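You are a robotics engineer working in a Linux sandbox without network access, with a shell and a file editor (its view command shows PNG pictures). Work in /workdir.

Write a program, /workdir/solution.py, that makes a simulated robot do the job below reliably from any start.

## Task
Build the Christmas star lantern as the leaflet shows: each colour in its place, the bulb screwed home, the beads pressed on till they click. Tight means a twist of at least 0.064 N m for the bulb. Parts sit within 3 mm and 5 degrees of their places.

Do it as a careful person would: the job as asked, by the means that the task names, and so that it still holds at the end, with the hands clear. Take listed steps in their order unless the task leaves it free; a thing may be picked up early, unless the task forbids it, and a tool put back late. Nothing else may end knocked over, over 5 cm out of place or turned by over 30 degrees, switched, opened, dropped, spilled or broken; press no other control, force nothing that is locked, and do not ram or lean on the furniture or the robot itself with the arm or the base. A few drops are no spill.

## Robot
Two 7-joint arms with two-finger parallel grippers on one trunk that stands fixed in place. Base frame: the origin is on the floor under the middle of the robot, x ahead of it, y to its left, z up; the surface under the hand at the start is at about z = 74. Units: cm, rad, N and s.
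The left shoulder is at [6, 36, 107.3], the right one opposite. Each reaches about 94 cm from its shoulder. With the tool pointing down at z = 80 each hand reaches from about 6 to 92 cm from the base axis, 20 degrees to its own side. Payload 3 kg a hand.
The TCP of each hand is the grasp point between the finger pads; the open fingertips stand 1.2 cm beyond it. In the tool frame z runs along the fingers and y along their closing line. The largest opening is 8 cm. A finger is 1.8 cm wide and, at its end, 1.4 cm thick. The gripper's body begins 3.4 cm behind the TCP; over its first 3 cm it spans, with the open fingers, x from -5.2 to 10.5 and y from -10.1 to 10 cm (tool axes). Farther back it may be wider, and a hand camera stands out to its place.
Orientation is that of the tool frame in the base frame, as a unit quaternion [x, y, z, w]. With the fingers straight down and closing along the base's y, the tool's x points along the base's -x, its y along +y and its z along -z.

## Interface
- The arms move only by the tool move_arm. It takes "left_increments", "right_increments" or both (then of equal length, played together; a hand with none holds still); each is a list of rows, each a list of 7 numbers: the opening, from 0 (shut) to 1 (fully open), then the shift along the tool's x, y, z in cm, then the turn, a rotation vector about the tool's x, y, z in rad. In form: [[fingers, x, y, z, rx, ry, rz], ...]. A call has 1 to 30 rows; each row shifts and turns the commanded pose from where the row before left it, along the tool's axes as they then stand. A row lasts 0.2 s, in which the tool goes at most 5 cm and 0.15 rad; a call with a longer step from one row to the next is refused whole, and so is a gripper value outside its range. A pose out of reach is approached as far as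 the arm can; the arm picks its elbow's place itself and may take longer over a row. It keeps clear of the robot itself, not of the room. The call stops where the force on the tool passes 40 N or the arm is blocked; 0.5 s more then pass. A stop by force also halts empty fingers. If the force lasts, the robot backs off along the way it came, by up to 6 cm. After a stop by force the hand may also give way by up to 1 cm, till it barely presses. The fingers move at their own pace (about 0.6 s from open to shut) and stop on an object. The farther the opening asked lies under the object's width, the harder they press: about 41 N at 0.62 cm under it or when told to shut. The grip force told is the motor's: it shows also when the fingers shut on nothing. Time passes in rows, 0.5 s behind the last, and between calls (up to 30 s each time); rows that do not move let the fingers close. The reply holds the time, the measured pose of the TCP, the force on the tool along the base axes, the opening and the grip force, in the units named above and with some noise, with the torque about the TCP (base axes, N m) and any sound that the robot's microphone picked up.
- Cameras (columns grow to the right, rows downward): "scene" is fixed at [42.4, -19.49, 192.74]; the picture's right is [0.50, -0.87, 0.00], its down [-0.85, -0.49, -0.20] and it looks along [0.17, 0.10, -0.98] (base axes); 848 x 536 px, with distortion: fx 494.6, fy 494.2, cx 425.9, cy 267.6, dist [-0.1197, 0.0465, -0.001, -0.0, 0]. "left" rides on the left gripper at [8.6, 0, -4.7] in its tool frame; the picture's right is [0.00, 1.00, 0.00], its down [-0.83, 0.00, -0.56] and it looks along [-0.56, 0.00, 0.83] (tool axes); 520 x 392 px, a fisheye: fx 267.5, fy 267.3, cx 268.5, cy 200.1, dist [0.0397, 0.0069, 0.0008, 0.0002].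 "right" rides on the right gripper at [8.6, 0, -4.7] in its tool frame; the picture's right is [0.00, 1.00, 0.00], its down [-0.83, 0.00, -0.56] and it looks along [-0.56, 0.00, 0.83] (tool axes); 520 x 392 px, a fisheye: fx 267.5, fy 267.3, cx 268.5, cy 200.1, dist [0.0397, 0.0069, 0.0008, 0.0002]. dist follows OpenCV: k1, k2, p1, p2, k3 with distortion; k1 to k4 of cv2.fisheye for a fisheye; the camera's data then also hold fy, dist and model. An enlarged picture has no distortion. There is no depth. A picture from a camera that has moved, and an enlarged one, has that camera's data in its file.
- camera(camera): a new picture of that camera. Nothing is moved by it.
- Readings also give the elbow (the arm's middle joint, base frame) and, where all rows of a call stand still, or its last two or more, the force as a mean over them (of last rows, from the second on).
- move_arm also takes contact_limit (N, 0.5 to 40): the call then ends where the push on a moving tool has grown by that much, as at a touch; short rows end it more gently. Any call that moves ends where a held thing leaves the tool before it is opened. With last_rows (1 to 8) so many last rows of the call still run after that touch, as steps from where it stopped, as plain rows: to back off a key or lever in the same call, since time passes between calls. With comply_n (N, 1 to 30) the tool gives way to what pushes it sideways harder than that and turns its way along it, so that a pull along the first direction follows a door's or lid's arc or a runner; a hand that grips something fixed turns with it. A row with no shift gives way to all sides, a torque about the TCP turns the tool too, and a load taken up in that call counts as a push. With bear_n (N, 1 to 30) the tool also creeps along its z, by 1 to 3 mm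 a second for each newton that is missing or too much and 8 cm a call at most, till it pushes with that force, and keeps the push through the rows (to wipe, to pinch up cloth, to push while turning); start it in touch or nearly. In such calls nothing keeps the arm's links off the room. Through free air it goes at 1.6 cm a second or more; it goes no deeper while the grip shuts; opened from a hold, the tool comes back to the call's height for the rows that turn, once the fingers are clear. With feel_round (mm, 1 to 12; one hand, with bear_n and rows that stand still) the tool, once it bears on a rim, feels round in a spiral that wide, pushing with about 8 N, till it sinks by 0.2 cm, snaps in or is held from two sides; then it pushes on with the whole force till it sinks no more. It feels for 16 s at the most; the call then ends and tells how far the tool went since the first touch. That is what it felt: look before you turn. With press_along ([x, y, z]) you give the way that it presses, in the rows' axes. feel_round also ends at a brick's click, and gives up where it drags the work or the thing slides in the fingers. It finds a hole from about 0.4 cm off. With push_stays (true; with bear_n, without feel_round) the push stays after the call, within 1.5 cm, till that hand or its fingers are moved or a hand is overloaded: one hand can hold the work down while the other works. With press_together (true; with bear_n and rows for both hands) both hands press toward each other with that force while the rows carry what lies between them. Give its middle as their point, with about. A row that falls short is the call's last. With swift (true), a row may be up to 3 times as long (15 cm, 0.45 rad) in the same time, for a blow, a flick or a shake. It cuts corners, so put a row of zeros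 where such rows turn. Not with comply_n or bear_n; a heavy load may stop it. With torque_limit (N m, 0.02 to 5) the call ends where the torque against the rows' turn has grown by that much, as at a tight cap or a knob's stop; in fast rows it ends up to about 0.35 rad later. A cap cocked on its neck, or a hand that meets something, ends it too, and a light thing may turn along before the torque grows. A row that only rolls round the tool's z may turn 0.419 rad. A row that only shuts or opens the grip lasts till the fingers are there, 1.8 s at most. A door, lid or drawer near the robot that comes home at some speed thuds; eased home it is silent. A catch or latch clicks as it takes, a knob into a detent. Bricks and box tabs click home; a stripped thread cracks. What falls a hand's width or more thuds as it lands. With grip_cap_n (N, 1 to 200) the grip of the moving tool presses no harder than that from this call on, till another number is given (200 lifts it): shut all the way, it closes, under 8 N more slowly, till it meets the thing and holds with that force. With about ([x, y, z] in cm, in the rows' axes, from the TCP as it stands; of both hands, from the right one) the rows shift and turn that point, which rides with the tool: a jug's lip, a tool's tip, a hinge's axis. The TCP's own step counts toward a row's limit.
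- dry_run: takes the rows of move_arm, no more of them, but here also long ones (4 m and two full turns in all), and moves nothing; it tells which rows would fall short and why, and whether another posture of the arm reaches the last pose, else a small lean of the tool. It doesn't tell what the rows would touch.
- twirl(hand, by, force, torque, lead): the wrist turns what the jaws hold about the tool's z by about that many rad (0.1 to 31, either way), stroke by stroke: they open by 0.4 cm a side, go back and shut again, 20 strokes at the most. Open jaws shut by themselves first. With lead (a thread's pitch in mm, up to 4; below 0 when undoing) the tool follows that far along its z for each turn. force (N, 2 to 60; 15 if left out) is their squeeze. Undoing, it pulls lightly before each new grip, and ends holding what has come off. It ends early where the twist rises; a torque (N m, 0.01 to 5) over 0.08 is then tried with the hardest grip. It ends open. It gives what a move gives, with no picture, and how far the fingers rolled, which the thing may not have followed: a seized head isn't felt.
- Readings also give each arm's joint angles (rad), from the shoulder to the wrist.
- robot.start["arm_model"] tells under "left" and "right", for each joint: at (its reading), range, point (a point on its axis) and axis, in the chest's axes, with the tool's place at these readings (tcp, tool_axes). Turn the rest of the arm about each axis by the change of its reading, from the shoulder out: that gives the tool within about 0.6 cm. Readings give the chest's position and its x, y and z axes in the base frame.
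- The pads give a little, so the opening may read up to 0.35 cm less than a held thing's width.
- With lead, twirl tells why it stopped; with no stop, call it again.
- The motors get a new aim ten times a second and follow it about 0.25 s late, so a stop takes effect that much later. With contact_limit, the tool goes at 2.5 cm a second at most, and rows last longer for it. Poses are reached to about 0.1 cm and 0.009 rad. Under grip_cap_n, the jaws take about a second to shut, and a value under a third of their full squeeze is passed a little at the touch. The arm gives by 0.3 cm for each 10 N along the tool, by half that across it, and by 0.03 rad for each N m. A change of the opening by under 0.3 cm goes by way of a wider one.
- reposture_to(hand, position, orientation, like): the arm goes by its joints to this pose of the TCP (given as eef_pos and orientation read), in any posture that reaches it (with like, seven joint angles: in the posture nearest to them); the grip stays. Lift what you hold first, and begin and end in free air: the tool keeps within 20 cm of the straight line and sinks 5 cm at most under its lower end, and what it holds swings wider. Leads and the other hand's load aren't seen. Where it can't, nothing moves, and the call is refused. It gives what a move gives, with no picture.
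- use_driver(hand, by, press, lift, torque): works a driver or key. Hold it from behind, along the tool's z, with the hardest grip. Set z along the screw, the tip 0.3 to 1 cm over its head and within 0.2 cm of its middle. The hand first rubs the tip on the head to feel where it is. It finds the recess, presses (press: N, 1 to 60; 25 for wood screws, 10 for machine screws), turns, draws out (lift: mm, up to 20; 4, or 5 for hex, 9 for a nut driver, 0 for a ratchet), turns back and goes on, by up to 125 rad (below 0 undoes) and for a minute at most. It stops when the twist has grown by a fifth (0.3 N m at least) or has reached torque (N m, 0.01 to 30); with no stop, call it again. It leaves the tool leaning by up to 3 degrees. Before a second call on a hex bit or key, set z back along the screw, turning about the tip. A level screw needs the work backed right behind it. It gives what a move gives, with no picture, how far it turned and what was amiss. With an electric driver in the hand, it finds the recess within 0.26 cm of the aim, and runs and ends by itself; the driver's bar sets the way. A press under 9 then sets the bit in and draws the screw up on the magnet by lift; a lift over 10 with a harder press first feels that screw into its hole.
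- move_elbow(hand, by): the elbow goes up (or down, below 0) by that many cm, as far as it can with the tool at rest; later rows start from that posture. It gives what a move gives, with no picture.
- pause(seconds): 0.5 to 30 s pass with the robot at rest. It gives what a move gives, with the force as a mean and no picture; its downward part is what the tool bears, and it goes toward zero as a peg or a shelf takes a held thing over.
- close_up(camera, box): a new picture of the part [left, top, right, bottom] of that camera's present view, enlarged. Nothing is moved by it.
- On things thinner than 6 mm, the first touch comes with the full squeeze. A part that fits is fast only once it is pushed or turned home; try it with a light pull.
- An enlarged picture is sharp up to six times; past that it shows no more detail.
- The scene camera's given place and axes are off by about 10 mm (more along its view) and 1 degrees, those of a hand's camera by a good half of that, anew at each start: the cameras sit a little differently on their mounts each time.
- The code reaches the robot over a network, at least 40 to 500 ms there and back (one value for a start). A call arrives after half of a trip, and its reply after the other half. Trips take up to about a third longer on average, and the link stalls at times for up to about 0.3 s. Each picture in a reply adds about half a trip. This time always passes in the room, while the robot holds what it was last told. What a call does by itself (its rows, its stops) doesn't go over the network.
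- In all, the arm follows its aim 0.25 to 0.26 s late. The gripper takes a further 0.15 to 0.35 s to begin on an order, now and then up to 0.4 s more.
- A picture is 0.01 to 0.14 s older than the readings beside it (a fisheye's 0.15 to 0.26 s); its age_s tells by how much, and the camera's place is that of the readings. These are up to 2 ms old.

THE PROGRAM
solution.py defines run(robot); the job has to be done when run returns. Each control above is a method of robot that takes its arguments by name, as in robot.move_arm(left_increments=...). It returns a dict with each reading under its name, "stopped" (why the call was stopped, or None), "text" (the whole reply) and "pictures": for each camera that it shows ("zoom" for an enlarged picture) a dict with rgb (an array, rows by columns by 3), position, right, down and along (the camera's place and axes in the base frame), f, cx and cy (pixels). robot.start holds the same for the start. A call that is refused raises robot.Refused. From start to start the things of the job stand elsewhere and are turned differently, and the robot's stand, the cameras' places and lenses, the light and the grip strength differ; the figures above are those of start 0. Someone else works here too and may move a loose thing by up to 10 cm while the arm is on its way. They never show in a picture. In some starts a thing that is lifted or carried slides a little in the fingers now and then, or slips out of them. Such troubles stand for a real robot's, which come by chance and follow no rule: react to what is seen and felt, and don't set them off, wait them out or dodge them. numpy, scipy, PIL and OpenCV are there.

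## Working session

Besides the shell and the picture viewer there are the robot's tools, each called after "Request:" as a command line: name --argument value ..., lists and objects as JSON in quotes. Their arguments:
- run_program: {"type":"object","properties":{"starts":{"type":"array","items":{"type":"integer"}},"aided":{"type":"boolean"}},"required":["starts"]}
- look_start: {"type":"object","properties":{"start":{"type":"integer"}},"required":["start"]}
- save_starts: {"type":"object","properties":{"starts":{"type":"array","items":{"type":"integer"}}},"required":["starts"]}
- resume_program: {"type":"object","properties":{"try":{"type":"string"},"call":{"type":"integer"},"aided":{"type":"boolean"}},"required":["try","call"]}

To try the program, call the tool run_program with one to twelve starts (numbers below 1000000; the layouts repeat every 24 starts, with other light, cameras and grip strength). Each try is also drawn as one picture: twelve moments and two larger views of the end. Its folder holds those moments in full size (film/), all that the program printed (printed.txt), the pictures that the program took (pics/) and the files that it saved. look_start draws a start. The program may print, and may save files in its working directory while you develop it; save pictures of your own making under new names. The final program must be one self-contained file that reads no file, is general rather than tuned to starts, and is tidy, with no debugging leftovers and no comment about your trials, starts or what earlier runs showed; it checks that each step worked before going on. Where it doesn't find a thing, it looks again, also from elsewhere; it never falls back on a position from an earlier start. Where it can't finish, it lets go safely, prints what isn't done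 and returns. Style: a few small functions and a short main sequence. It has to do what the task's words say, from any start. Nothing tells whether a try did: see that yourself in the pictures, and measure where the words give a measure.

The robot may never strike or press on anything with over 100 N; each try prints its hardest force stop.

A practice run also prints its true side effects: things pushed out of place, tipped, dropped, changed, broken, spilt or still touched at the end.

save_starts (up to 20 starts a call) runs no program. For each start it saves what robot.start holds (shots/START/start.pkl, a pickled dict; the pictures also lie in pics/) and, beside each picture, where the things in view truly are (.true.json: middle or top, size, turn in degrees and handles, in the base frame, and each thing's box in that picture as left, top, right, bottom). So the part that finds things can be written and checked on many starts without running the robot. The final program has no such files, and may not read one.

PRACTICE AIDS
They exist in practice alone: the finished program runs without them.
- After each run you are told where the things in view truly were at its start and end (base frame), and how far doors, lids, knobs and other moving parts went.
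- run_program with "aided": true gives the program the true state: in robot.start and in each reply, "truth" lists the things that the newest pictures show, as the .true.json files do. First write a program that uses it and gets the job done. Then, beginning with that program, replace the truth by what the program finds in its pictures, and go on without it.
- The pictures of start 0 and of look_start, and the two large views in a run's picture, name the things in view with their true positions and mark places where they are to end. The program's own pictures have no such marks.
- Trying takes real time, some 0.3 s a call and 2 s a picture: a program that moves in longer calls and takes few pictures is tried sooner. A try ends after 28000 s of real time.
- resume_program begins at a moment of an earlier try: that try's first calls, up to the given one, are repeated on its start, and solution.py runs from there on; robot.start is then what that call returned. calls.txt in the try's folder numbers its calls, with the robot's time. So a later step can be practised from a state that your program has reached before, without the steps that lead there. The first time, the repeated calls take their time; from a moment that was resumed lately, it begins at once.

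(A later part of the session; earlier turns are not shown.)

```bash
cd /workdir; cat src/b_vision.py
```

```text
# ---------------------------------------------------------------- fitting shapes to pictures

def stated_pose(picture):
    axes = Rotation.from_matrix(np.array([picture[key] for key in ('right', 'down', 'along')]).T)
    return pose(picture['position'], axes=axes.as_matrix())


class View:
    """One picture of a hand camera; 'mount' corrects the camera's stated pose."""

    def __init__(self, picture, mount, fingers=()):
        self.stated = stated_pose(picture)
        self.T = self.stated @ mount
        self.picture, self.rgb, self.fingers = picture, picture['rgb'], list(fingers)
        lab = cv2.cvtColor(self.rgb.astype(np.float32) / 255, cv2.COLOR_RGB2Lab)
        lab = cv2.GaussianBlur(lab * np.float32([1, 1.5, 1.5]), (0, 0), .8)
        self.slopes = cv2.Sobel(lab, -1, 1, 0) / 8, cv2.Sobel(lab, -1, 0, 1) / 8

    def project(self, points):
        return pixels(self.picture, apply(inv(self.T), points))

    def shows(self, points, margin=4):
        spots = self.project(points)
        ahead = (points - self.T[:3, 3]) @ self.T[:3, 2] > 1
        return ahead & (spots >= margin).all(-1) & (spots < np.array(self.rgb.shape[1::-1]) - margin).all(-1)


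def pixels(picture, points):
    """Where points given in the camera's own frame fall in its picture."""
    flat = points[..., :2] / np.maximum(points[..., 2:], 1e-3)
    if picture.get('model') == 'fisheye':
        off = norm(flat, axis=-1, keepdims=True) + 1e-9
        angle = np.arctan(off)
        flat = flat / off * angle * np.polyval([*picture['dist'][3::-1], 1], angle ** 2)
    return flat * [picture['f'], picture.get('fy', picture['f'])] + [picture['cx'], picture['cy']]


def hidden(points, eye, things):
    """Which points lie behind a solid of one of the things (pairs of shape and pose)."""
    behind = np.zeros(len(points), bool)
    for shape, T in things:
        local, origin = apply(inv(T), points), apply(inv(T), eye)
        for planes in shape.solids:
            near = local @ planes[:, :3].T + planes[:, 3] + .04
            far = planes[:, :3] @ origin + planes[:, 3] + .04
            cut = near / (near - far + 1e-12)
            enters, leaves = np.where(near > far, cut, 0).max(1), np.where(near > far, 1, cut).min(1)
            behind |= enters.clip(0) < leaves.clip(None, 1)
    return behind


def outline(shape, T, view, others=()):
    """The samples of the shape's edges that the view shows, in the base frame."""
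    rows = list(shape.edges)
    for body in shape.bodies:
        hull = cv2.convexHull(view.project(apply(T, body)).astype(np.float32), returnPoints=False)[:, 0]
        for a, b in zip(body[hull], body[np.roll(hull, 1)]):
            rows += samples(a, b, min(shape.spacing, .25))
    rows = np.array(rows)
    rows = np.c_[apply(T, rows[:, :3]), rows[:, 3:6] @ T[:3, :3].T, rows[:, 6]]
    rows = rows[view.shows(rows[:, :3])]
    return rows[~hidden(rows[:, :3], view.T[:3, 3], [(shape, T), *view.fingers, *others])]


def edge_strength(view, rows, span):
    """Normals of the samples in the picture, and how strong an edge lies at each step along them."""
    spots = view.project(rows[:, :3])
    along = view.project(rows[:, :3] + .01 * rows[:, 3:6]) - spots
    along /= norm(along, axis=1, keepdims=True) + 1e-12
    across = along[:, ::-1] * [-1, 1]
    wire = rows[:, 6] * view.picture['f'] / norm(rows[:, :3] - view.T[:3, 3], axis=1)
    strength = 1.
    for side in (wire, -wire):
        steps = np.arange(-span, span + 1.) + side[:, None]
        grid = spots[:, None] + steps[..., None] * across[:, None]
        taps = [(grid + k * along[:, None]).astype(np.float32) for k in (-1.5, 0, 1.5)]
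        dx, dy = (sum(cv2.remap(slope, tap, None, cv2.INTER_LINEAR) for tap in taps) / 3 for slope in view.slopes)
        power = [((dx * way[:, None, :1] + dy * way[:, None, 1:]) ** 2).sum(2) for way in (across, along)]
        strength = strength * np.maximum(power[0] - 3 * power[1], 0) ** .25
    return across, strength


def edge_peaks(strength, count):
    """Offsets and weights of the strongest edges near each sample."""
    before, at, after = strength[:, :-2], strength[:, 1:-1], strength[:, 2:]
    height = np.where((at > before) & (at >= after), at, 0)
    best = np.argsort(-height, axis=1)[:, :count]
    fine = (.5 * (before - after) / np.minimum(before - 2 * at + after, -1e-6)).clip(-.5, .5)
    offset = best - (at.shape[1] - 1) / 2 + np.take_along_axis(fine, best, 1)
    height = np.take_along_axis(height, best, 1)
    return offset, height ** 2 / (height ** 2 + 1) * np.sqrt(height / (height[:, :1] + 1e-6))


def pull_to_edges(effect, peaks, step, so_far, spread, blurs):
    """Refines a small motion, whose 'effect' on the samples is linear, till they lie on edges."""
    offset, weight = peaks
    for blur in blurs:
        near = weight * np.exp(-.5 * ((offset - (effect @ step)[:, None]) / blur) ** 2)
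        total = near.sum(1)
        target, trust = (near * offset).sum(1) / (total + 1e-9), .25 * total / (total + .15) / blur ** 2
        step = np.linalg.solve((effect.T * trust) @ effect + np.diag(spread ** -2.),
                               effect.T @ (trust * target) - so_far / spread ** 2)
    match = weight * np.exp(-.5 * ((offset - (effect @ step)[:, None]) / 1.2) ** 2)
    return match.max(1).mean(), step


def search_edges(effect, strength, spread, blur):
    """A few promising small motions out of many within the spread."""
    span = strength.shape[1] // 2
    reward = gaussian_filter1d(strength / (strength + 2), blur, axis=1)
    reward[:, [0, -1]] = 0
    tries = np.random.default_rng(0).normal(size=(2000, 6)) * spread
    index = np.rint(tries @ effect.T + span).astype(int).clip(0, 2 * span)
    return tries[np.argsort(-reward[np.arange(len(effect)), index].sum(1))[:5]]


def picture_shifts(view, points, pivot):
    """How the points move in the picture with each of the six small motions about the pivot."""
    moved = [view.project(apply(pivot @ twist(1e-3 * motion) @ inv(pivot), points)) for motion in np.eye(6)]
    return (np.array(moved) - view.project(points)) / 1e-3


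def fit(shape, guess, views, spread, others=(), pivot=None, rounds=3):
    """The pose near the guess at which the shape's edges match the pictures, and how well (0 to 1).

    'spread' tells how far the guess may be off, as shifts and turns in the pivot's frame.
    """
    pivot = pose(guess[:3, 3]) if pivot is None else pivot
    spread, moved, T, score = np.maximum(spread, 1e-5), np.zeros(6), guess, 0.
    for turn in range(rounds):
        seen = [(view, outline(shape, T, view, others)) for view in views]
        seen = [(view, rows[::1 + len(rows) // (900 if turn else 300)]) for view, rows in seen if len(rows) >= 15]
        if not seen:
            return T, 0.
        shifts = np.concatenate([picture_shifts(view, rows[:, :3], pivot) for view, rows in seen], axis=1)
        reach = np.sqrt(((shifts * spread[:, None, None]) ** 2).sum(0).mean())
        span = 7 if turn else int(np.clip(3 * reach, 6, 90))
        across, strength = map(np.concatenate, zip(*(edge_strength(view, rows, span) for view, rows in seen)))
        effect, peaks = (shifts * across).sum(2).T, edge_peaks(strength, 4 + span // 8)
        blur = max(2., span / 10)
        starts = [np.zeros(6), *(() if turn else search_edges(effect, strength, spread, blur))]
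        score, step = max((pull_to_edges(effect, peaks, start, moved, spread, np.geomspace(blur, 1, 10))
                           for start in starts), key=lambda result: result[0])
        moved += step
        T = pivot @ twist(moved) @ inv(pivot) @ guess
    return T, score


def best(fits, count=1):
    return sorted(fits, key=lambda result: -result[1])[:count]


def fit_near_or_far(shape, guess, view, spread, others=(), pivot=None):
    """A fit close to the guess, unless one farther off is clearly better."""
    near, far = (fit(shape, guess, [view], spread * scale, others, pivot, 4) for scale in (.3, 2.))
    return far if far[1] > near[1] + .08 else near


def sliding(shift, turn=0.):
    """The spread of a thing that stands on something level."""
    return np.array([shift, shift, .02, 0, 0, turn])


def fit_any_turn(kind, place, view):
    """Fits an upright thing of which only the rough place is known."""
    count = max(1, int(kind.period * kind.radius / 1.2))
    spread = sliding(.5, .5 * kind.period / count)
    tries = [fit(kind.shape, pose(place, k * kind.period / count), [view], spread, rounds=1) for k in range(count)]
    return best(fit(kind.shape, T, [view], spread / 3) for T, _ in best(tries, 6))[0]


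def without(view, things):
    """The view with the edges of known things wiped out."""
    view, free = copy(view), np.ones(view.rgb.shape[:2], np.uint8)
    for shape, T in things:
        rows = outline(shape, T, view, things)
        half = rows[:, 3:6] * .7 * shape.spacing
        ends = view.project(np.stack([rows[:, :3] - half, rows[:, :3] + half], 1))
        cv2.polylines(free, list(np.rint(ends).astype(np.int32)), False, 0, 4)
    view.slopes = [slope * free[..., None] for slope in view.slopes]
    return view


def edge_maps(view, reach):
    """For eight directions, how strong an edge runs that way within reach of each pixel."""
    maps, (dx, dy) = [], view.slopes
    for x, y, _ in polar(1, np.arange(8) * PI / 8).astype(np.float32):
        strength = np.sqrt(np.maximum(((dy * x - dx * y) ** 2 - 3 * (dx * x + dy * y) ** 2).sum(2), 0))
        maps.append(cv2.GaussianBlur(maximum_filter(strength / (strength + 2), reach), (0, 0), reach / 3))
    return np.array(maps)


def slide_to_edges(shape, T, view, maps, shifts):
    """The pose, out of the given shifts of T, whose outline lies best on the edges."""
    rows = outline(shape, T, view)
    if len(rows) < 15:
        return T, 0.
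    rows = rows[::1 + len(rows) // 50]
    x, y = (view.project(rows[:, :3] + .01 * rows[:, 3:6]) - view.project(rows[:, :3])).T
    points = apply(inv(view.T), rows[:, :3]) + (shifts @ view.T[:3, :3])[:, None]
    u, v = np.rint(pixels(view.picture, points)).astype(int).transpose(2, 0, 1)
    ways = np.rint(np.arctan2(y, x) * 8 / PI).astype(int) % 8
    scores = maps[ways, v.clip(0, maps.shape[1] - 1), u.clip(0, maps.shape[2] - 1)].mean(1)
    return pose(shifts[scores.argmax()]) @ T, scores.max()


def tumbled(kind, count):
    """Random ways in which a thing may have come to rest over the origin."""
    random = np.random.default_rng(0)
    for _ in range(count):
        if kind.waist:
            lean = [0, np.clip(random.uniform(-.4, 2.2), 0, PI / 2)]
            T = twist([0, 0, max(kind.width / 2, kind.waist * np.cos(lean[1])), *lean, 0]) @ pose(-kind.waist * UP)
        else:
            T = twist([0, 0, 0, *random.normal(0, 1 / (3 + .3 * kind.radius), 2), 0])
        yield pose(random.uniform(0, 3) * UP, random.uniform(0, 2 * PI)) @ T


def intrusion(points, things, margin=0.):
    """How deep the points lie in the solids of the things, or in a margin round them."""
    return sum((margin - (apply(inv(T), points) @ planes[:, :3].T + planes[:, 3]).max(1)).clip(0).sum()
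               for shape, T in things for planes in shape.solids)


def fit_any_way(kind, places, views, others):
    """Fits a thing that may be tipped or toppled, over one of the places, and is none of the others."""
    def rated(T, spread, pivot=None):
        T, score = fit(kind.shape, T, views, spread, others, pivot)
        shown, whole = (sum(len(outline(kind.shape, T, view, things)) for view in views) for things in (others, ()))
        belly = kind.middle(T) + circle(.35, -.25, count=8) * kind.width * bool(kind.waist)
        possible = belly[0, 2] > centre[2] - .4 and not (kind.waist and intrusion(belly, others))
        return T, score * shown / (whole + 1) * possible

    centre, fits, views = places.mean(0), [], [without(view, others) for view in views]
    spread = np.array([.25, .25, .8, *[1 / (6 + kind.radius)] * 3])
    for view in views:
        maps = edge_maps(view, int(.4 * view.picture['f'] / norm(view.T[:3, 3] - centre)) | 1)
        tries = (slide_to_edges(kind.shape, pose(centre) @ T, view, maps, places - centre) for T in tumbled(kind, 400))
        for T, _ in best(tries, 16):
            middle = apply(T, kind.height / 2 * UP)
            pivot = pose(middle, axes=Rotation.align_vectors([middle - view.T[:3, 3]], [UP])[0].as_matrix())
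            fits.append(rated(fit(kind.shape, T, [view], spread, pivot=pivot, rounds=2)[0], spread / 2, pivot))
    return best(rated(T, spread[[0, 0, 0, 3, 3, 3]] / 2) for T, _ in best(fits, 8))[0]
```

```bash
cd /workdir; cat src/c_table.py src/d_hand.py
```

```text
# ---------------------------------------------------------------- spotting things on the table

CELL = .2
GRID = np.stack(np.meshgrid(np.arange(28, 116, CELL), np.arange(-105, 60, CELL), indexing='ij'), -1)


def cell(places):
    index = np.rint((np.asarray(places)[..., :2] - GRID[0, 0]) / CELL).astype(int)
    return tuple(np.moveaxis(index.clip(0, np.array(GRID.shape[:2]) - 1), -1, 0))


def around(place, radius):
    row, column = cell(place)
    return cv2.circle(np.zeros(GRID.shape[:2], np.uint8), (int(column), int(row)), int(radius / CELL), 1, -1) > 0


def disc(radius, inner=-1.):
    steps = np.arange(-int(radius / CELL), int(radius / CELL) + 1) * CELL
    off = np.hypot(*np.meshgrid(steps, steps))
    return ((off <= radius) & (off >= inner)).astype(np.uint8)


def morph(mask, operation, radius):
    return cv2.morphologyEx(mask.astype(np.uint8), operation, disc(radius)) > 0


def ring_mean(mask, ring):
    kernel = disc(ring[1], ring[0]).astype(np.float32)
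    return cv2.filter2D(mask.astype(np.float32), -1, kernel / kernel.sum(), borderType=cv2.BORDER_CONSTANT)


def distance_to(mask):
    return cv2.distanceTransform((~mask).astype(np.uint8), cv2.DIST_L2, 5).clip(0, 1e4) * CELL


def hull_of_largest(mask):
    count, labels, stats, _ = cv2.connectedComponentsWithStats(mask.astype(np.uint8))
    if count < 2:
        return mask
    part = (labels == 1 + stats[1:, cv2.CC_STAT_AREA].argmax()).astype(np.uint8)
    return cv2.fillConvexPoly(part, cv2.convexHull(cv2.findNonZero(part)), 1) > 0


def sort_colours(light, red, blue):
    """Masks of the colours, from log brightness and log colour ratios measured against the wood's."""
    colours = dict(red=(red > .17) & (red > -.9 * blue), green=(red < -.2) & (blue < .05),
                   blue=(blue - red > .5) & (blue > .2), yellow=(blue < -.3) & (np.abs(red - .03) < .12))
    colours = {name: morph(mask, cv2.MORPH_CLOSE, .8) for name, mask in colours.items()}
    neutral = (np.abs(red + .06) < .15) & (blue > -.1) & (blue < .33)
    white, steel = neutral & (light > .33), neutral & (blue - red > .09)
    grey = morph(white | ((blue - red > .09) & (red > -.25) & (blue - red < .6)), cv2.MORPH_CLOSE, .4)
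    return dict(colours, white=white, grey=grey, pale=white | (steel & (light > .1)),
                gold=((blue < -.12) & (np.abs(red) < .2)) | (light > .3),
                any=(np.hypot(red, blue) > .13) | (light > .33) | steel)


class TopView:
    """A wide picture laid out on the grid, with its colours sorted."""

    def __init__(self, view, level, wood):
        self.eye, self.level = view.T[:3, 3], level
        points = np.dstack([GRID, np.full(GRID.shape[:2], level + 1.2)])
        spots = view.project(points).astype(np.float32)
        rays = (points - self.eye) / norm(points - self.eye, axis=-1, keepdims=True)
        self.slant = np.arccos(-rays[..., 2])
        coarse = points[::4, ::4]
        covered = hidden(coarse.reshape(-1, 3), self.eye, view.fingers).reshape(coarse.shape[:2])
        covered = cv2.resize(covered.astype(np.float32), GRID.shape[1::-1]) > .1
        self.seen = view.shows(points) & ~covered & (self.slant < 1.1) & (rays @ view.T[:3, 2] > .58)
        rgb = cv2.remap(cv2.GaussianBlur(view.rgb.astype(np.float32), (0, 0), .7), spots, None, cv2.INTER_LINEAR)
        rgb = cv2.GaussianBlur(np.log(rgb + 8), (0, 0), .7)
        tones = np.dstack([rgb.mean(2), rgb[..., 0] - rgb[..., 1], rgb[..., 2] - rgb[..., 1]])
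        tones -= np.median(tones[self.seen & wood if (self.seen & wood).sum() > 500 else self.seen], axis=0)
        plain = self.seen & (norm(tones[..., 1:], axis=2) < .09) & (np.abs(tones[..., 0]) < .4)
        weight = cv2.GaussianBlur(plain.astype(np.float32), (0, 0), 20) + .01
        tones -= cv2.GaussianBlur(tones * plain[..., None], (0, 0), 20) / weight[..., None]
        self.colours = {name: mask & self.seen for name, mask in sort_colours(*tones.transpose(2, 0, 1)).items()}
        self.bare = plain & ~self.colours['any']

    def spot(self, kind, allowed):
        """Places, with scores, where a thing of that kind seems to stand; and where one would show."""
        mask, seen = self.colours[kind.colour], ring_mean(self.seen, kind.core)
        shown = (seen > (.75 if kind.radius > 10 else .95)) & (self.slant < 1.)
        halo = self.colours['any'] if kind.colour in ('white', 'grey') else mask
        score = ring_mean(mask, kind.core) / (seen + 1e-3) - ring_mean(halo, kind.halo)
        score = cv2.GaussianBlur(score * shown * allowed, (0, 0), 1.)
        peaks = (score == maximum_filter(score, int(2 * kind.core[1] / CELL) + 5)) & (score > kind.least / 2)
        height = self.eye[2] - self.level
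        places = self.eye[:2] + (GRID[peaks] - self.eye[:2]) * (height - kind.level) / (height - 1.2)
        return sorted(zip(places, score[peaks]), key=lambda found: -found[1]), shown


def footprint(kind, place):
    if kind is HOOP:
        return around(place, 13.2) & ~around(place, 8.5)
    return around(place, kind.core[1] + 1.3)


class Table:
    """What the wide pictures have shown of the table and of the things on it."""

    def __init__(self):
        self.level = 74.
        self.wood, self.paper, self.leaflet, self.clutter, self.lantern = np.zeros((5, *GRID.shape[:2]), bool)
        self.top = around((65, -20), 30)
        self.slant = np.full(GRID.shape[:2], 2.)
        self.sightings = {kind: [] for kind in KINDS}

    def note(self, views):
        tops = [TopView(view, self.level, self.top & ~self.leaflet) for view in views]
        for top in tops:
            self.wood |= morph(top.bare, cv2.MORPH_OPEN, 1.)
            self.paper |= morph(top.colours['white'], cv2.MORPH_OPEN, .6)
        self.top = hull_of_largest(morph(morph(self.wood, cv2.MORPH_CLOSE, .4), cv2.MORPH_OPEN, 1.6))
        sheet = hull_of_largest(self.paper & ~self.wood & np.maximum.accumulate(self.top))
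        if sheet.any() and np.ptp(GRID[sheet], axis=0).max() > 25:
            self.leaflet = sheet
        for top in tops:
            self.note_things(top)

    def note_things(self, top):
        fresh = top.seen & (top.slant < np.maximum(self.slant + .1, .7))
        self.slant[fresh], self.clutter[fresh] = top.slant[fresh], top.colours['any'][fresh]
        allowed = self.top & (distance_to(self.leaflet) > 1.5)
        for kind in KINDS:
            found, shown = top.spot(kind, allowed)
            judged = fresh & morph(shown, cv2.MORPH_ERODE, .8)
            new = [sighting for sighting in found if judged[cell(sighting[0])]]
            old = [sighting for sighting in self.sightings[kind] if not judged[cell(sighting[0])]]
            self.sightings[kind] = []
            for place, score in new + old:
                if allowed[cell(place)]:
                    self.sightings[kind].append((place, score))
                    if score > kind.least:
                        allowed &= ~footprint(kind, place)
            allowed &= ~self.lantern

    def occupied(self):
        return morph(self.clutter, cv2.MORPH_OPEN, .4)

    def places(self, kind, doubtful=False):
        """Where things of that kind were seen, the likeliest first."""
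        return [np.array([*place, self.level]) for place, score in best(self.sightings[kind], None)
                if score > kind.least or doubtful and kind not in FANS]

    def strike(self, kind, place):
        self.sightings[kind] = [found for found in self.sightings[kind] if norm(found[0] - place[:2]) > kind.radius + .7]


# ---------------------------------------------------------------- the hands

DOWN = np.diag([-1., 1., -1., 1.])
BODY = np.r_[box((-3.2, 3.2), np.linspace(-10, 10, 11), [-3.4]), box((-5.2, 5.5, 8, 10.5), (-2.5, 0, 2.5), [-3.4])]
FULL_GRIP = 200


def tool_pose(place, yaw, lean=0., toward=0.):
    """Fingers down; a lean swings their tips toward the given heading."""
    return twist([*place, *polar(lean, toward - PI / 2)]) @ pose(yaw=yaw) @ DOWN


def finger_corners(width):
    half = np.r_[box((-.9, .9), (width / 2, width / 2 + 1.4), [1.2]), box((-1.2, 1.2), (width / 2, width / 2 + 3.3), [-3.4])]
    return half, half * [1, -1, 1]


def finger_surface(width):
    half = box((-.9, 0, .9), width / 2 + np.array([0, .7, 1.4]), (1.2, .3, -.6))
    return np.r_[half, half * [1, -1, 1]]


class Hand:
    """An arm with its gripper and its camera."""

    def __init__(self, robot, side):
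        self.robot, self.side, self.sign = robot, side, 1 if side == 'left' else -1
        self.shoulder = np.array([6, 36 * self.sign, 107.3])
        self.mount, self.opening, self.clicked = np.eye(4), 8., False
        self.kind, self.held = None, None   # what the fingers hold, and its pose in the tool frame
        self.read(robot.start)
        self.aim, self.camera = self.T, inv(self.T) @ stated_pose(robot.start['pictures'][side])

    def read(self, reply):
        place, turn, self.width = (reply[f'{self.side}_{key}'] for key in ('eef_pos', 'orientation', 'gripper_width'))
        self.reply, self.T = reply, pose(place, axes=Rotation.from_quat(turn).as_matrix())
        self.wound = np.abs(reply[self.side + '_joint angles'][:3:2]).max() > 1.3     # the shoulder has twisted round
        self.clicked |= bool(re.search('heard:.*(snap|click)', reply.get('text', '')))
        return reply

    def bearing(self, place):
        """Distance and heading of a place from the shoulder."""
        x, y = place[:2] - self.shoulder[:2]
        return np.hypot(x, y), np.arctan2(y, x)

    def stance(self, T):
        """Place, lean and yaw of a tool pose, the yaw unwrapped round the middle of the wrist's range."""
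        yaw, middle = heading(T @ DOWN), self.bearing(T[:3, 3])[1] - self.sign * PI / 4
        return np.r_[untwist(T @ DOWN @ pose(yaw=-yaw))[:5], middle + wrap(yaw - middle)]

    def slack(self, T):
        """How much farther the arm could stretch in that pose."""
        outward = polar(1, self.bearing(T[:3, 3])[1])
        outward -= (outward @ T[:3, 2]) * T[:3, 2]
        return 71.9 - norm(T[:3, 3] - 20.7 * T[:3, 2] - 8.8 * outward / norm(outward) - self.shoulder)

    def strain(self, T):
        """How awkward a pose is: near 0 with the camera toward the shoulder, huge past the arm's limits."""
        turn = -self.sign * (self.stance(T)[5] - self.bearing(T[:3, 3])[1])
        return .05 * (turn - .3) ** 2 + 200 * max(0, turn - 3.1, -1.55 - turn) ** 2 + 3 * max(0, 1.5 - self.slack(T)) ** 2

    def between(self, start, end, step):
        """Tool poses a row apart that lead from one pose to the other."""
        a, b = self.stance(start), self.stance(end)
        count = max(1, norm(b[:3] - a[:3]) / step, (norm(b[3:5] - a[3:5]) + abs(b[5] - a[5])) / .14)
        return [twist([*s[:5], 0]) @ pose(yaw=s[5]) @ DOWN for s in np.linspace(a, b, int(np.ceil(count)) + 1)[1:]]

    def play(self, steps, **options):
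        """Sends rows to the arm; returns why it stopped, if it did."""
        rows = [[self.opening / 8, *map(float, step)] for step in steps]
        for first in range(0, len(rows), 30):
            reply = self.robot.move_arm(**{self.side + '_increments': rows[first:first + 30]}, **options)
            if self.read(reply)['stopped']:
                self.aim = self.T
                return reply['stopped']

    def steps(self, targets, step):
        steps = []
        for target in targets:
            for T in self.between(self.aim, target, step):
                steps.append(untwist(inv(self.aim) @ T))
                self.aim = T
        return steps

    def miss(self):
        return norm(self.T[:3, 3] - self.aim[:3, 3])

    def move(self, *targets, step=4., rest=2):
        for _ in range(3):
            stopped = self.play(self.steps(targets, step) + [np.zeros(6)] * rest)
            if self.miss() > .35:
                self.read(self.robot.pause(seconds=.6))
            if stopped or self.miss() <= .35:
                break
            self.aim, targets = self.T, targets[-1:]
        if stopped or norm(self.T[:3, 3] - targets[-1][:3, 3]) > 1.:
            raise Trouble(f'the {self.side} arm did not get there: {stopped or "out of reach"}')

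    def unwind(self, T):
        """Goes to a pose in free air in the posture that the arm had at the start."""
        turn = Rotation.from_matrix(T[:3, :3]).as_quat()
        self.read(self.robot.reposture_to(hand=self.side, position=T[:3, 3].tolist(), orientation=turn.tolist(),
                                          like=list(self.robot.start[self.side + '_joint angles'])))
        self.aim = self.T

    def feel(self, *targets, force=5., step=.15):
        """Goes slowly through the poses; tells whether it met something on the way."""
        return bool(self.play(self.steps(targets, step) + [np.zeros(6)], contact_limit=force))

    def settle(self, target, points):
        """Corrects the aim till the points that ride with the tool stand where they would at the target."""
        for _ in range(3):
            off = apply(target, points) - apply(self.T, points)
            if norm(off[:, :2], axis=1).max() < .06:
                break
            self.move(pose(.7 * off.mean(0)) @ self.aim, rest=1)

    def search(self, force, width):
        """Bears down and feels round for the way in."""
        self.play([np.zeros(6)] * 2, bear_n=force, feel_round=width)
        self.aim = self.T

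    def grip(self, opening, force=FULL_GRIP):
        self.opening = float(np.clip(opening, 0, 8))
        self.play([np.zeros(6)], grip_cap_n=force)

    def holds(self):
        return self.kind is not None and abs(self.width - self.kind.width) < .5

    def load(self):
        """The pose of the held thing."""
        return self.T @ self.held

    def let_go(self, rise=4.5):
        self.kind = None
        if self.opening == 0:
            self.grip(self.width + 1.)
        self.move(raised(self.aim, rise))

    def twirl(self, force):
        """Turns the bulb between the fingers; tells whether its twist rose."""
        self.read(self.robot.twirl(hand=self.side, by=25, force=force, torque=.075, lead=3.))
        self.aim, self.opening = self.T, self.width
        return bool(self.reply['stopped'])

    def view(self, picture):
        self.T = stated_pose(picture) @ inv(self.camera)
        shape = Shape().solid(box((-3, 3), (-11, 11), (-3.2, -9)))
        for corners in finger_corners(self.width):
            shape.solid(corners + .12 * np.sign(corners - corners.mean(0)))
        return View(picture, self.mount, [(shape, self.T)])

    def look(self):
        return self.view(self.robot.camera(camera=self.side)['pictures'][self.side])

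    def close_up(self, points):
        """An enlarged picture that takes in the points."""
        lens = self.robot.start['pictures'][self.side]
        spots, size = pixels(lens, apply(inv(self.T @ self.camera @ self.mount), points)), np.array(lens['rgb'].shape[1::-1])
        span = np.clip(np.ptp(spots, axis=0).max(), 90, 340)
        corner = ((spots.min(0) + spots.max(0) - span) / 2).clip(0, size - span)
        reply = self.robot.close_up(camera=self.side, box=[int(n) for n in (*corner, *(corner + span))])
        return self.view(reply['pictures']['zoom'])

    def lookout(self, place, z, back, turn=0.):
        """An upright pose at height z with the place well in view, turned round it from the shoulder's side."""
        distance, yaw = self.bearing(place)
        return tool_pose(polar(-max(back, distance - 73), yaw + turn, z) + place * [1, 1, 0], yaw + turn)
```

```bash
cd /workdir; cat src/e_builder.py
```

```text
# ---------------------------------------------------------------- looking and getting about

SURVEY = [('right', 48, -30), ('right', 64, -35), ('right', 48, -62), ('left', 48, 0), ('left', 66, 14), ('left', 48, 27)]
SECOND_SURVEY = [('right', 40, -12), ('right', 62, -14), ('right', 62, -60), ('right', 42, -75),
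                 ('left', 62, 0), ('left', 64, 34), ('left', 40, 18)]
PARKING = {'left': (36, 50), 'right': (44, -56)}
HIGH, DOME_TOP, CLUTTER_TOP, LEAFLET_TOP = 34., 8.3, 4.3, 29.
MOUNT_SPREAD = np.array([.6, .6, 1., .012, .012, .012])
SURE_FIT, GOOD_FIT, FAIR_FIT, FAINT_FIT = .64, .55, .45, .35
NEARBY, AROUND, WHOLE_FRAME = 2., 7., 13.5      # radii of searches


def cylinder(place, radius, height):
    return np.r_[circle(radius, 0, count=12), circle(radius, height, count=12)] + place


def tally(kind, parts):
    return sum(kind is part for part, _ in parts)


def fit_mounts(sights):
    """The frame's pose and the cameras' mounts that agree best with fits (hand, view, pose) of the frame."""
    marks = np.r_[circle(PIN_RING, RIM_TOP, count=10), circle(5, 1, count=5), circle(PIN_RING, PIN_TOP, count=5)]

    def misfit(x):
        mounts = {'left': twist(x[4:10]), 'right': twist(x[10:])}
        offsets = [pixels(view.picture, apply(inv(view.stated @ mounts[hand.side]) @ pose(x[:3], x[3]), marks))
                   - view.project(apply(T, marks)) for hand, view, T in sights]
        return np.r_[np.ravel(offsets), .3 * x[4:] / np.tile(MOUNT_SPREAD, 2)]

    first = sights[0][2]
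    best = least_squares(misfit, np.r_[first[:3, 3], heading(first), np.zeros(12)], x_scale='jac')
    if np.sqrt(np.mean(best.fun ** 2)) > .7:
        raise Trouble('the views of the frame disagree')
    return pose(best.x[:3], best.x[3]), twist(best.x[4:10]), twist(best.x[10:])


def turn_to_loop(frame, views):
    """The frame's pose, turned by fifths so that its x axis points at the hanging loop."""
    def match(T, view):
        rows = outline(LOOP, T, view, [(FRAME.shape, frame)])
        strength = edge_strength(view, rows, 2)[1].max(1) if len(rows) > 15 else np.zeros(1)
        return np.mean(strength / (strength + 3))

    scores = [np.mean([match(frame @ pose(yaw=turn), view) for view in views]) for turn in FIFTHS]
    if max(scores) < sorted(scores)[-2] + .12:
        raise Trouble('the loop of the frame was not made out')
    return frame @ pose(yaw=FIFTHS[np.argmax(scores)])


class Bench:
    """The robot at its table: it knows where things are and gets the hands about among them."""

    def __init__(self, robot):
        self.robot, self.table = robot, Table()
        self.left, self.right = Hand(robot, 'left'), Hand(robot, 'right')
        self.frame, self.surveys, self.hunts = None, 0, 0
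        self.built = [(FRAME, pose())]      # kinds, with their seats in the frame
        self.leads = []                     # places and radii where the part being worked on may have come to rest

    def lantern(self):
        """Shapes and poses of what is built so far."""
        return [(kind.shape, self.frame @ seat) for kind, seat in self.built]

    def landmark(self):
        """The kind and seat of what shows best where the lantern stands."""
        return [(kind, seat) for kind, seat in self.built if kind in (FRAME, HOOP)][-1]

    def domes(self):
        if tally(DOME, self.built):
            return [self.frame[:2, 3]]
        return [place[:2] for place in self.table.places(DOME)]

    def obstacles(self, spare=None):
        """Pairs of a map of signed distances and a height; clutter counts only if a region is spared."""
        masks = [(self.table.leaflet, LEAFLET_TOP), *((around(place, 1.), DOME_TOP) for place in self.domes())]
        if spare is not None:
            masks.append((self.table.occupied() & self.table.top & ~spare, CLUTTER_TOP))
        return [(distance_to(mask) - distance_to(~mask), self.table.level + top) for mask, top in masks if mask.any()]

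    @staticmethod
    def room(points, obstacles):
        return min([field[cell(points[points[:, 2] < top])].min(initial=99.) for field, top in obstacles], default=99.)

    def cost(self, hand, T, opening, obstacles):
        """How bad a tool pose is: awkward for the arm, close to an obstacle or in the table."""
        points = apply(T, np.concatenate([BODY, *finger_corners(opening)]))
        tight = sum(max(0, 2.5 - self.room(points, [obstacle])) ** 2 for obstacle in obstacles)
        return hand.strain(T) + tight + 10 * max(0, self.table.level - points[:, 2].min())

    def route(self, hand, start, end, load):
        """Waypoints between two poses that keep the hand, and the points of its load, off the leaflet."""
        leaflet, points = self.obstacles()[:int(self.table.leaflet.any())], np.r_[BODY, load]
        need = min(3., *(self.room(apply(T, points), leaflet) for T in (start, end))) - .3

        def shortfall(way):
            path = [T for a, b in zip(way, way[1:]) for T in hand.between(a, b, 2.)]
            return max(0, need - min(self.room(apply(T, points), leaflet) for T in path))

        def drawn_back(T, x):
            return pose((min(0, x - T[0, 3]), 0, 0)) @ T

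        ways = [[start, end]] + [[start, drawn_back(start, x), drawn_back(end, x), end] for x in range(80, 45, -5)]
        return min(ways, key=shortfall)

    def travel(self, hand, goal):
        """Up, across and down to a pose, as low as the things on the way allow."""
        kind, load = hand.kind, np.concatenate(finger_corners(hand.opening))
        if kind:
            load = np.r_[load, apply(hand.held, circle(kind.radius, 0))]
        way = self.route(hand, hand.aim, goal, load)
        swept = np.concatenate([apply(T, load)[:, :2] for a, b in zip(way, way[1:]) for T in hand.between(a, b, 2.)])
        near_dome = kind is not DOME and any(norm(swept - place, axis=1).min() < 8 for place in self.domes())
        floor = self.table.level + 1. + (DOME_TOP if near_dome or not kind else CLUTTER_TOP)
        way = [raised(T, max(0, floor - apply(T, load)[:, 2].min())) for T in way]
        hand.move(*way, goal, step=3. if kind else 4.5)

    def park(self, hand):
        """Takes a hand out of the way, and there unwinds its arm if need be."""
        place, wound = np.array([*PARKING[hand.side], self.table.level + HIGH]), hand.wound
        goal = tool_pose(place, hand.bearing(place)[1])
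        try:
            if norm(hand.aim[:3, 3] - place) > 1:
                self.travel(hand, goal)
        except Trouble:
            if not hand.wound or hand.T[2, 3] < self.table.level + HIGH / 2:
                raise
        if wound or hand.wound:
            hand.unwind(goal)

    def use(self, hand):
        """Parks the other hand, so that this one has the table to itself."""
        self.park(self.left if hand is self.right else self.right)
        if hand.wound:
            self.park(hand)
        return hand

    def survey(self):
        """Looks over the whole table, each time from other places than the time before."""
        views = []
        for side, x, y in (SURVEY, SECOND_SURVEY)[self.surveys % 2]:
            hand = self.use(getattr(self, side))
            self.travel(hand, tool_pose((x, y, self.table.level + HIGH), 0))
            views.append(hand.look())
        self.surveys += 1
        self.table.slant[:] = 2.
        self.table.note(views)

    def candidates(self, kind):
        """Yields likely places of a thing of that kind, and looks over the table anew when they run out."""
        for surveyed in (False, True, True):
            if surveyed:
                self.survey()
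            tried = []
            for _ in range(5):
                left = [place for place in self.table.places(kind, surveyed) if all(norm(place - old) > 1.5 for old in tried)]
                tried += left[:1]
                yield from left[:1]

    def frame_view(self, hand, place, turn=0., lean=-.35, distance=28.):
        """A close-up of the whole frame."""
        yaw = hand.bearing(place)[1] + turn
        T = tool_pose((0, 0, 0), yaw, lean, yaw)
        self.travel(hand, pose(place - apply(T @ hand.camera, distance * UP)) @ T)
        return hand.close_up(cylinder(place, 14.5, 2))

    def spot_frame(self):
        place = next(self.candidates(self.landmark()[0]), None)
        if place is None:
            raise Trouble('the frame is not in sight')
        return place

    def sight_frame(self, hand, view, place, like, spread):
        """Fits the frame near a place, turned by fifths to the heading 'like' if there is one."""
        kind, seat = self.landmark()
        T = fit_any_turn(kind, place + seat[:3, 3], view)[0] @ inv(seat)
        if like is not None:
            T = T @ pose(yaw=FIFTH * round((heading(like) - heading(T)) / FIFTH))
        others = [(part.shape, T @ own) for part, own in self.built if part is not kind]
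        T, score = fit(kind.shape, T @ seat, [view], spread, others, rounds=4)
        if score < (FAIR_FIT if others else GOOD_FIT):
            self.table.sightings[kind] = []
            raise Trouble('the frame was not made out')
        return hand, view, T @ inv(seat)

    def calibrate(self):
        """Finds the frame, and from several views of it how the cameras sit on the hands."""
        place, spread = self.spot_frame(), np.array([.5, .5, .8, .02, .02, .02])
        hand = self.use(self.left)
        self.travel(hand, hand.lookout(place, self.table.level + 26, 13))
        sights = [self.sight_frame(hand, hand.close_up(cylinder(place, 15.5, 2)), place, None, spread)]
        hand = self.use(self.right)
        for angle in ((-1.1, .1, 31), (1.3, 0, 31), ()):
            sights.append(self.sight_frame(hand, self.frame_view(hand, place, *angle), place, sights[0][2], spread))
        frame, self.left.mount, self.right.mount = fit_mounts(sights)
        self.table.level = frame[2, 3]
        self.set_frame(turn_to_loop(frame, [View(view.picture, hand.mount, view.fingers) for hand, view, _ in sights]))

    def set_frame(self, T):
        self.frame, self.table.lantern = T, around(T[:2, 3], 13.2)

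    def check_frame(self, view, others=(), play=.1):
        """Follows a small shift of the frame; tells whether it was found."""
        kind, seat = self.landmark()
        others = [*others, *(thing for thing in self.lantern() if thing[0] is not kind.shape)]
        T, score = fit(kind.shape, self.frame @ seat, [view], sliding(play, .08 * play), others)
        if score > FAIR_FIT:
            self.set_frame(T @ inv(seat))
        return score > FAIR_FIT

    def locate_frame(self):
        """Measures the frame from above, after a search if it has been moved."""
        if self.check_frame(self.frame_view(self.use(self.right), self.frame[:3, 3]), play=.4):
            return
        self.table.lantern[:] = False
        self.survey()
        place, hand = self.spot_frame(), self.use(self.right)
        views = [self.frame_view(hand, place, *angle) for angle in ((1.3, 0, 31), ())]
        self.set_frame(turn_to_loop(self.sight_frame(hand, views[1], place, self.frame, sliding(.2, .02))[2], views))

    def screened(self, hand, T, points):
        """The share of the points that the lantern hides from the camera of a hand at T."""
        return hidden(points, (T @ hand.camera)[:3, 3], self.lantern()).mean()

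    def look_over(self, place, height, turns=(0.,)):
        """Brings the handier hand to where it has the place in view; returns that hand."""
        right, left = self.right.bearing(place)[0], self.left.bearing(place)[0]
        hand, obstacles = self.use(self.right if right < max(77.5, left) else self.left), self.obstacles()
        poses = [hand.lookout(place, self.table.level + height, back, turn) for turn in turns for back in (6, 9, 12, 15)]
        marks = circle(.6, .8, count=6) + place
        self.travel(hand, min(poses, key=lambda T: round(self.cost(hand, T, 8, obstacles) + self.screened(hand, T, marks), 1)))
        return hand

    def inspect(self, kind, place):
        """Measures a thing that was sighted at a place; returns the hand over it and its pose, if it is there."""
        hand = self.look_over(place, 18 + kind.radius)
        self.table.note([hand.look()])
        again = [seen for seen in self.table.places(kind, True) if norm(seen - place) < 4]
        if again or kind not in FANS:
            place = (again or [place])[0]
            T, score = fit_any_turn(kind, place, hand.close_up(cylinder(place, kind.radius + 1.2, kind.height)))
            if score > SURE_FIT:
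                return hand, T
        self.table.strike(kind, place)
        return self.hunt(kind, place, NEARBY) if again and (kind.waist or score > FAINT_FIT) else None

    def hunt(self, kind, place, radius):
        """Like inspect, for a thing that may lie any way, anywhere within the radius and on other things."""
        views, region = [], around(place, radius)
        self.hunts += 1
        for side in (-1, 1):
            turns = side * np.array([.4, .8, 1.2, 1.8]) + .25 * (self.hunts % 3 - 1)
            hand = self.look_over(place, 16 + kind.radius + .7 * radius, turns)
            views.append(hand.close_up(cylinder(place, radius + kind.radius + 1, kind.height + 2)))
        if kind in FANS:
            region &= TopView(hand.look(), self.table.level, self.table.top).colours[kind.colour]
        spots = GRID[::2, ::2][region[::2, ::2]]
        if not len(spots):
            return None
        if radius >= WHOLE_FRAME:
            self.check_frame(views[1], play=.3)
        T, score = fit_any_way(kind, np.insert(spots, 2, self.table.level, axis=1), views, self.lantern())
        place = np.array([*kind.middle(T)[:2], self.table.level])
        if radius > NEARBY:
            return self.hunt(kind, place, NEARBY) if score > FAINT_FIT else None
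        if score < FAIR_FIT:
            return None
        self.leads.insert(0, (place, NEARBY))
        return hand, T

    def find(self, kind):
        """Goes and measures a loose thing of that kind; returns the hand that is over it and its pose."""
        while self.leads:
            if found := self.hunt(kind, *self.leads.pop(0)):
                return found
        for place in self.candidates(kind):
            if found := self.inspect(kind, place):
                return found
        self.leads = [(self.frame[:3, 3], 17.)]
        raise Trouble(f'no {kind.name} was made out')
```

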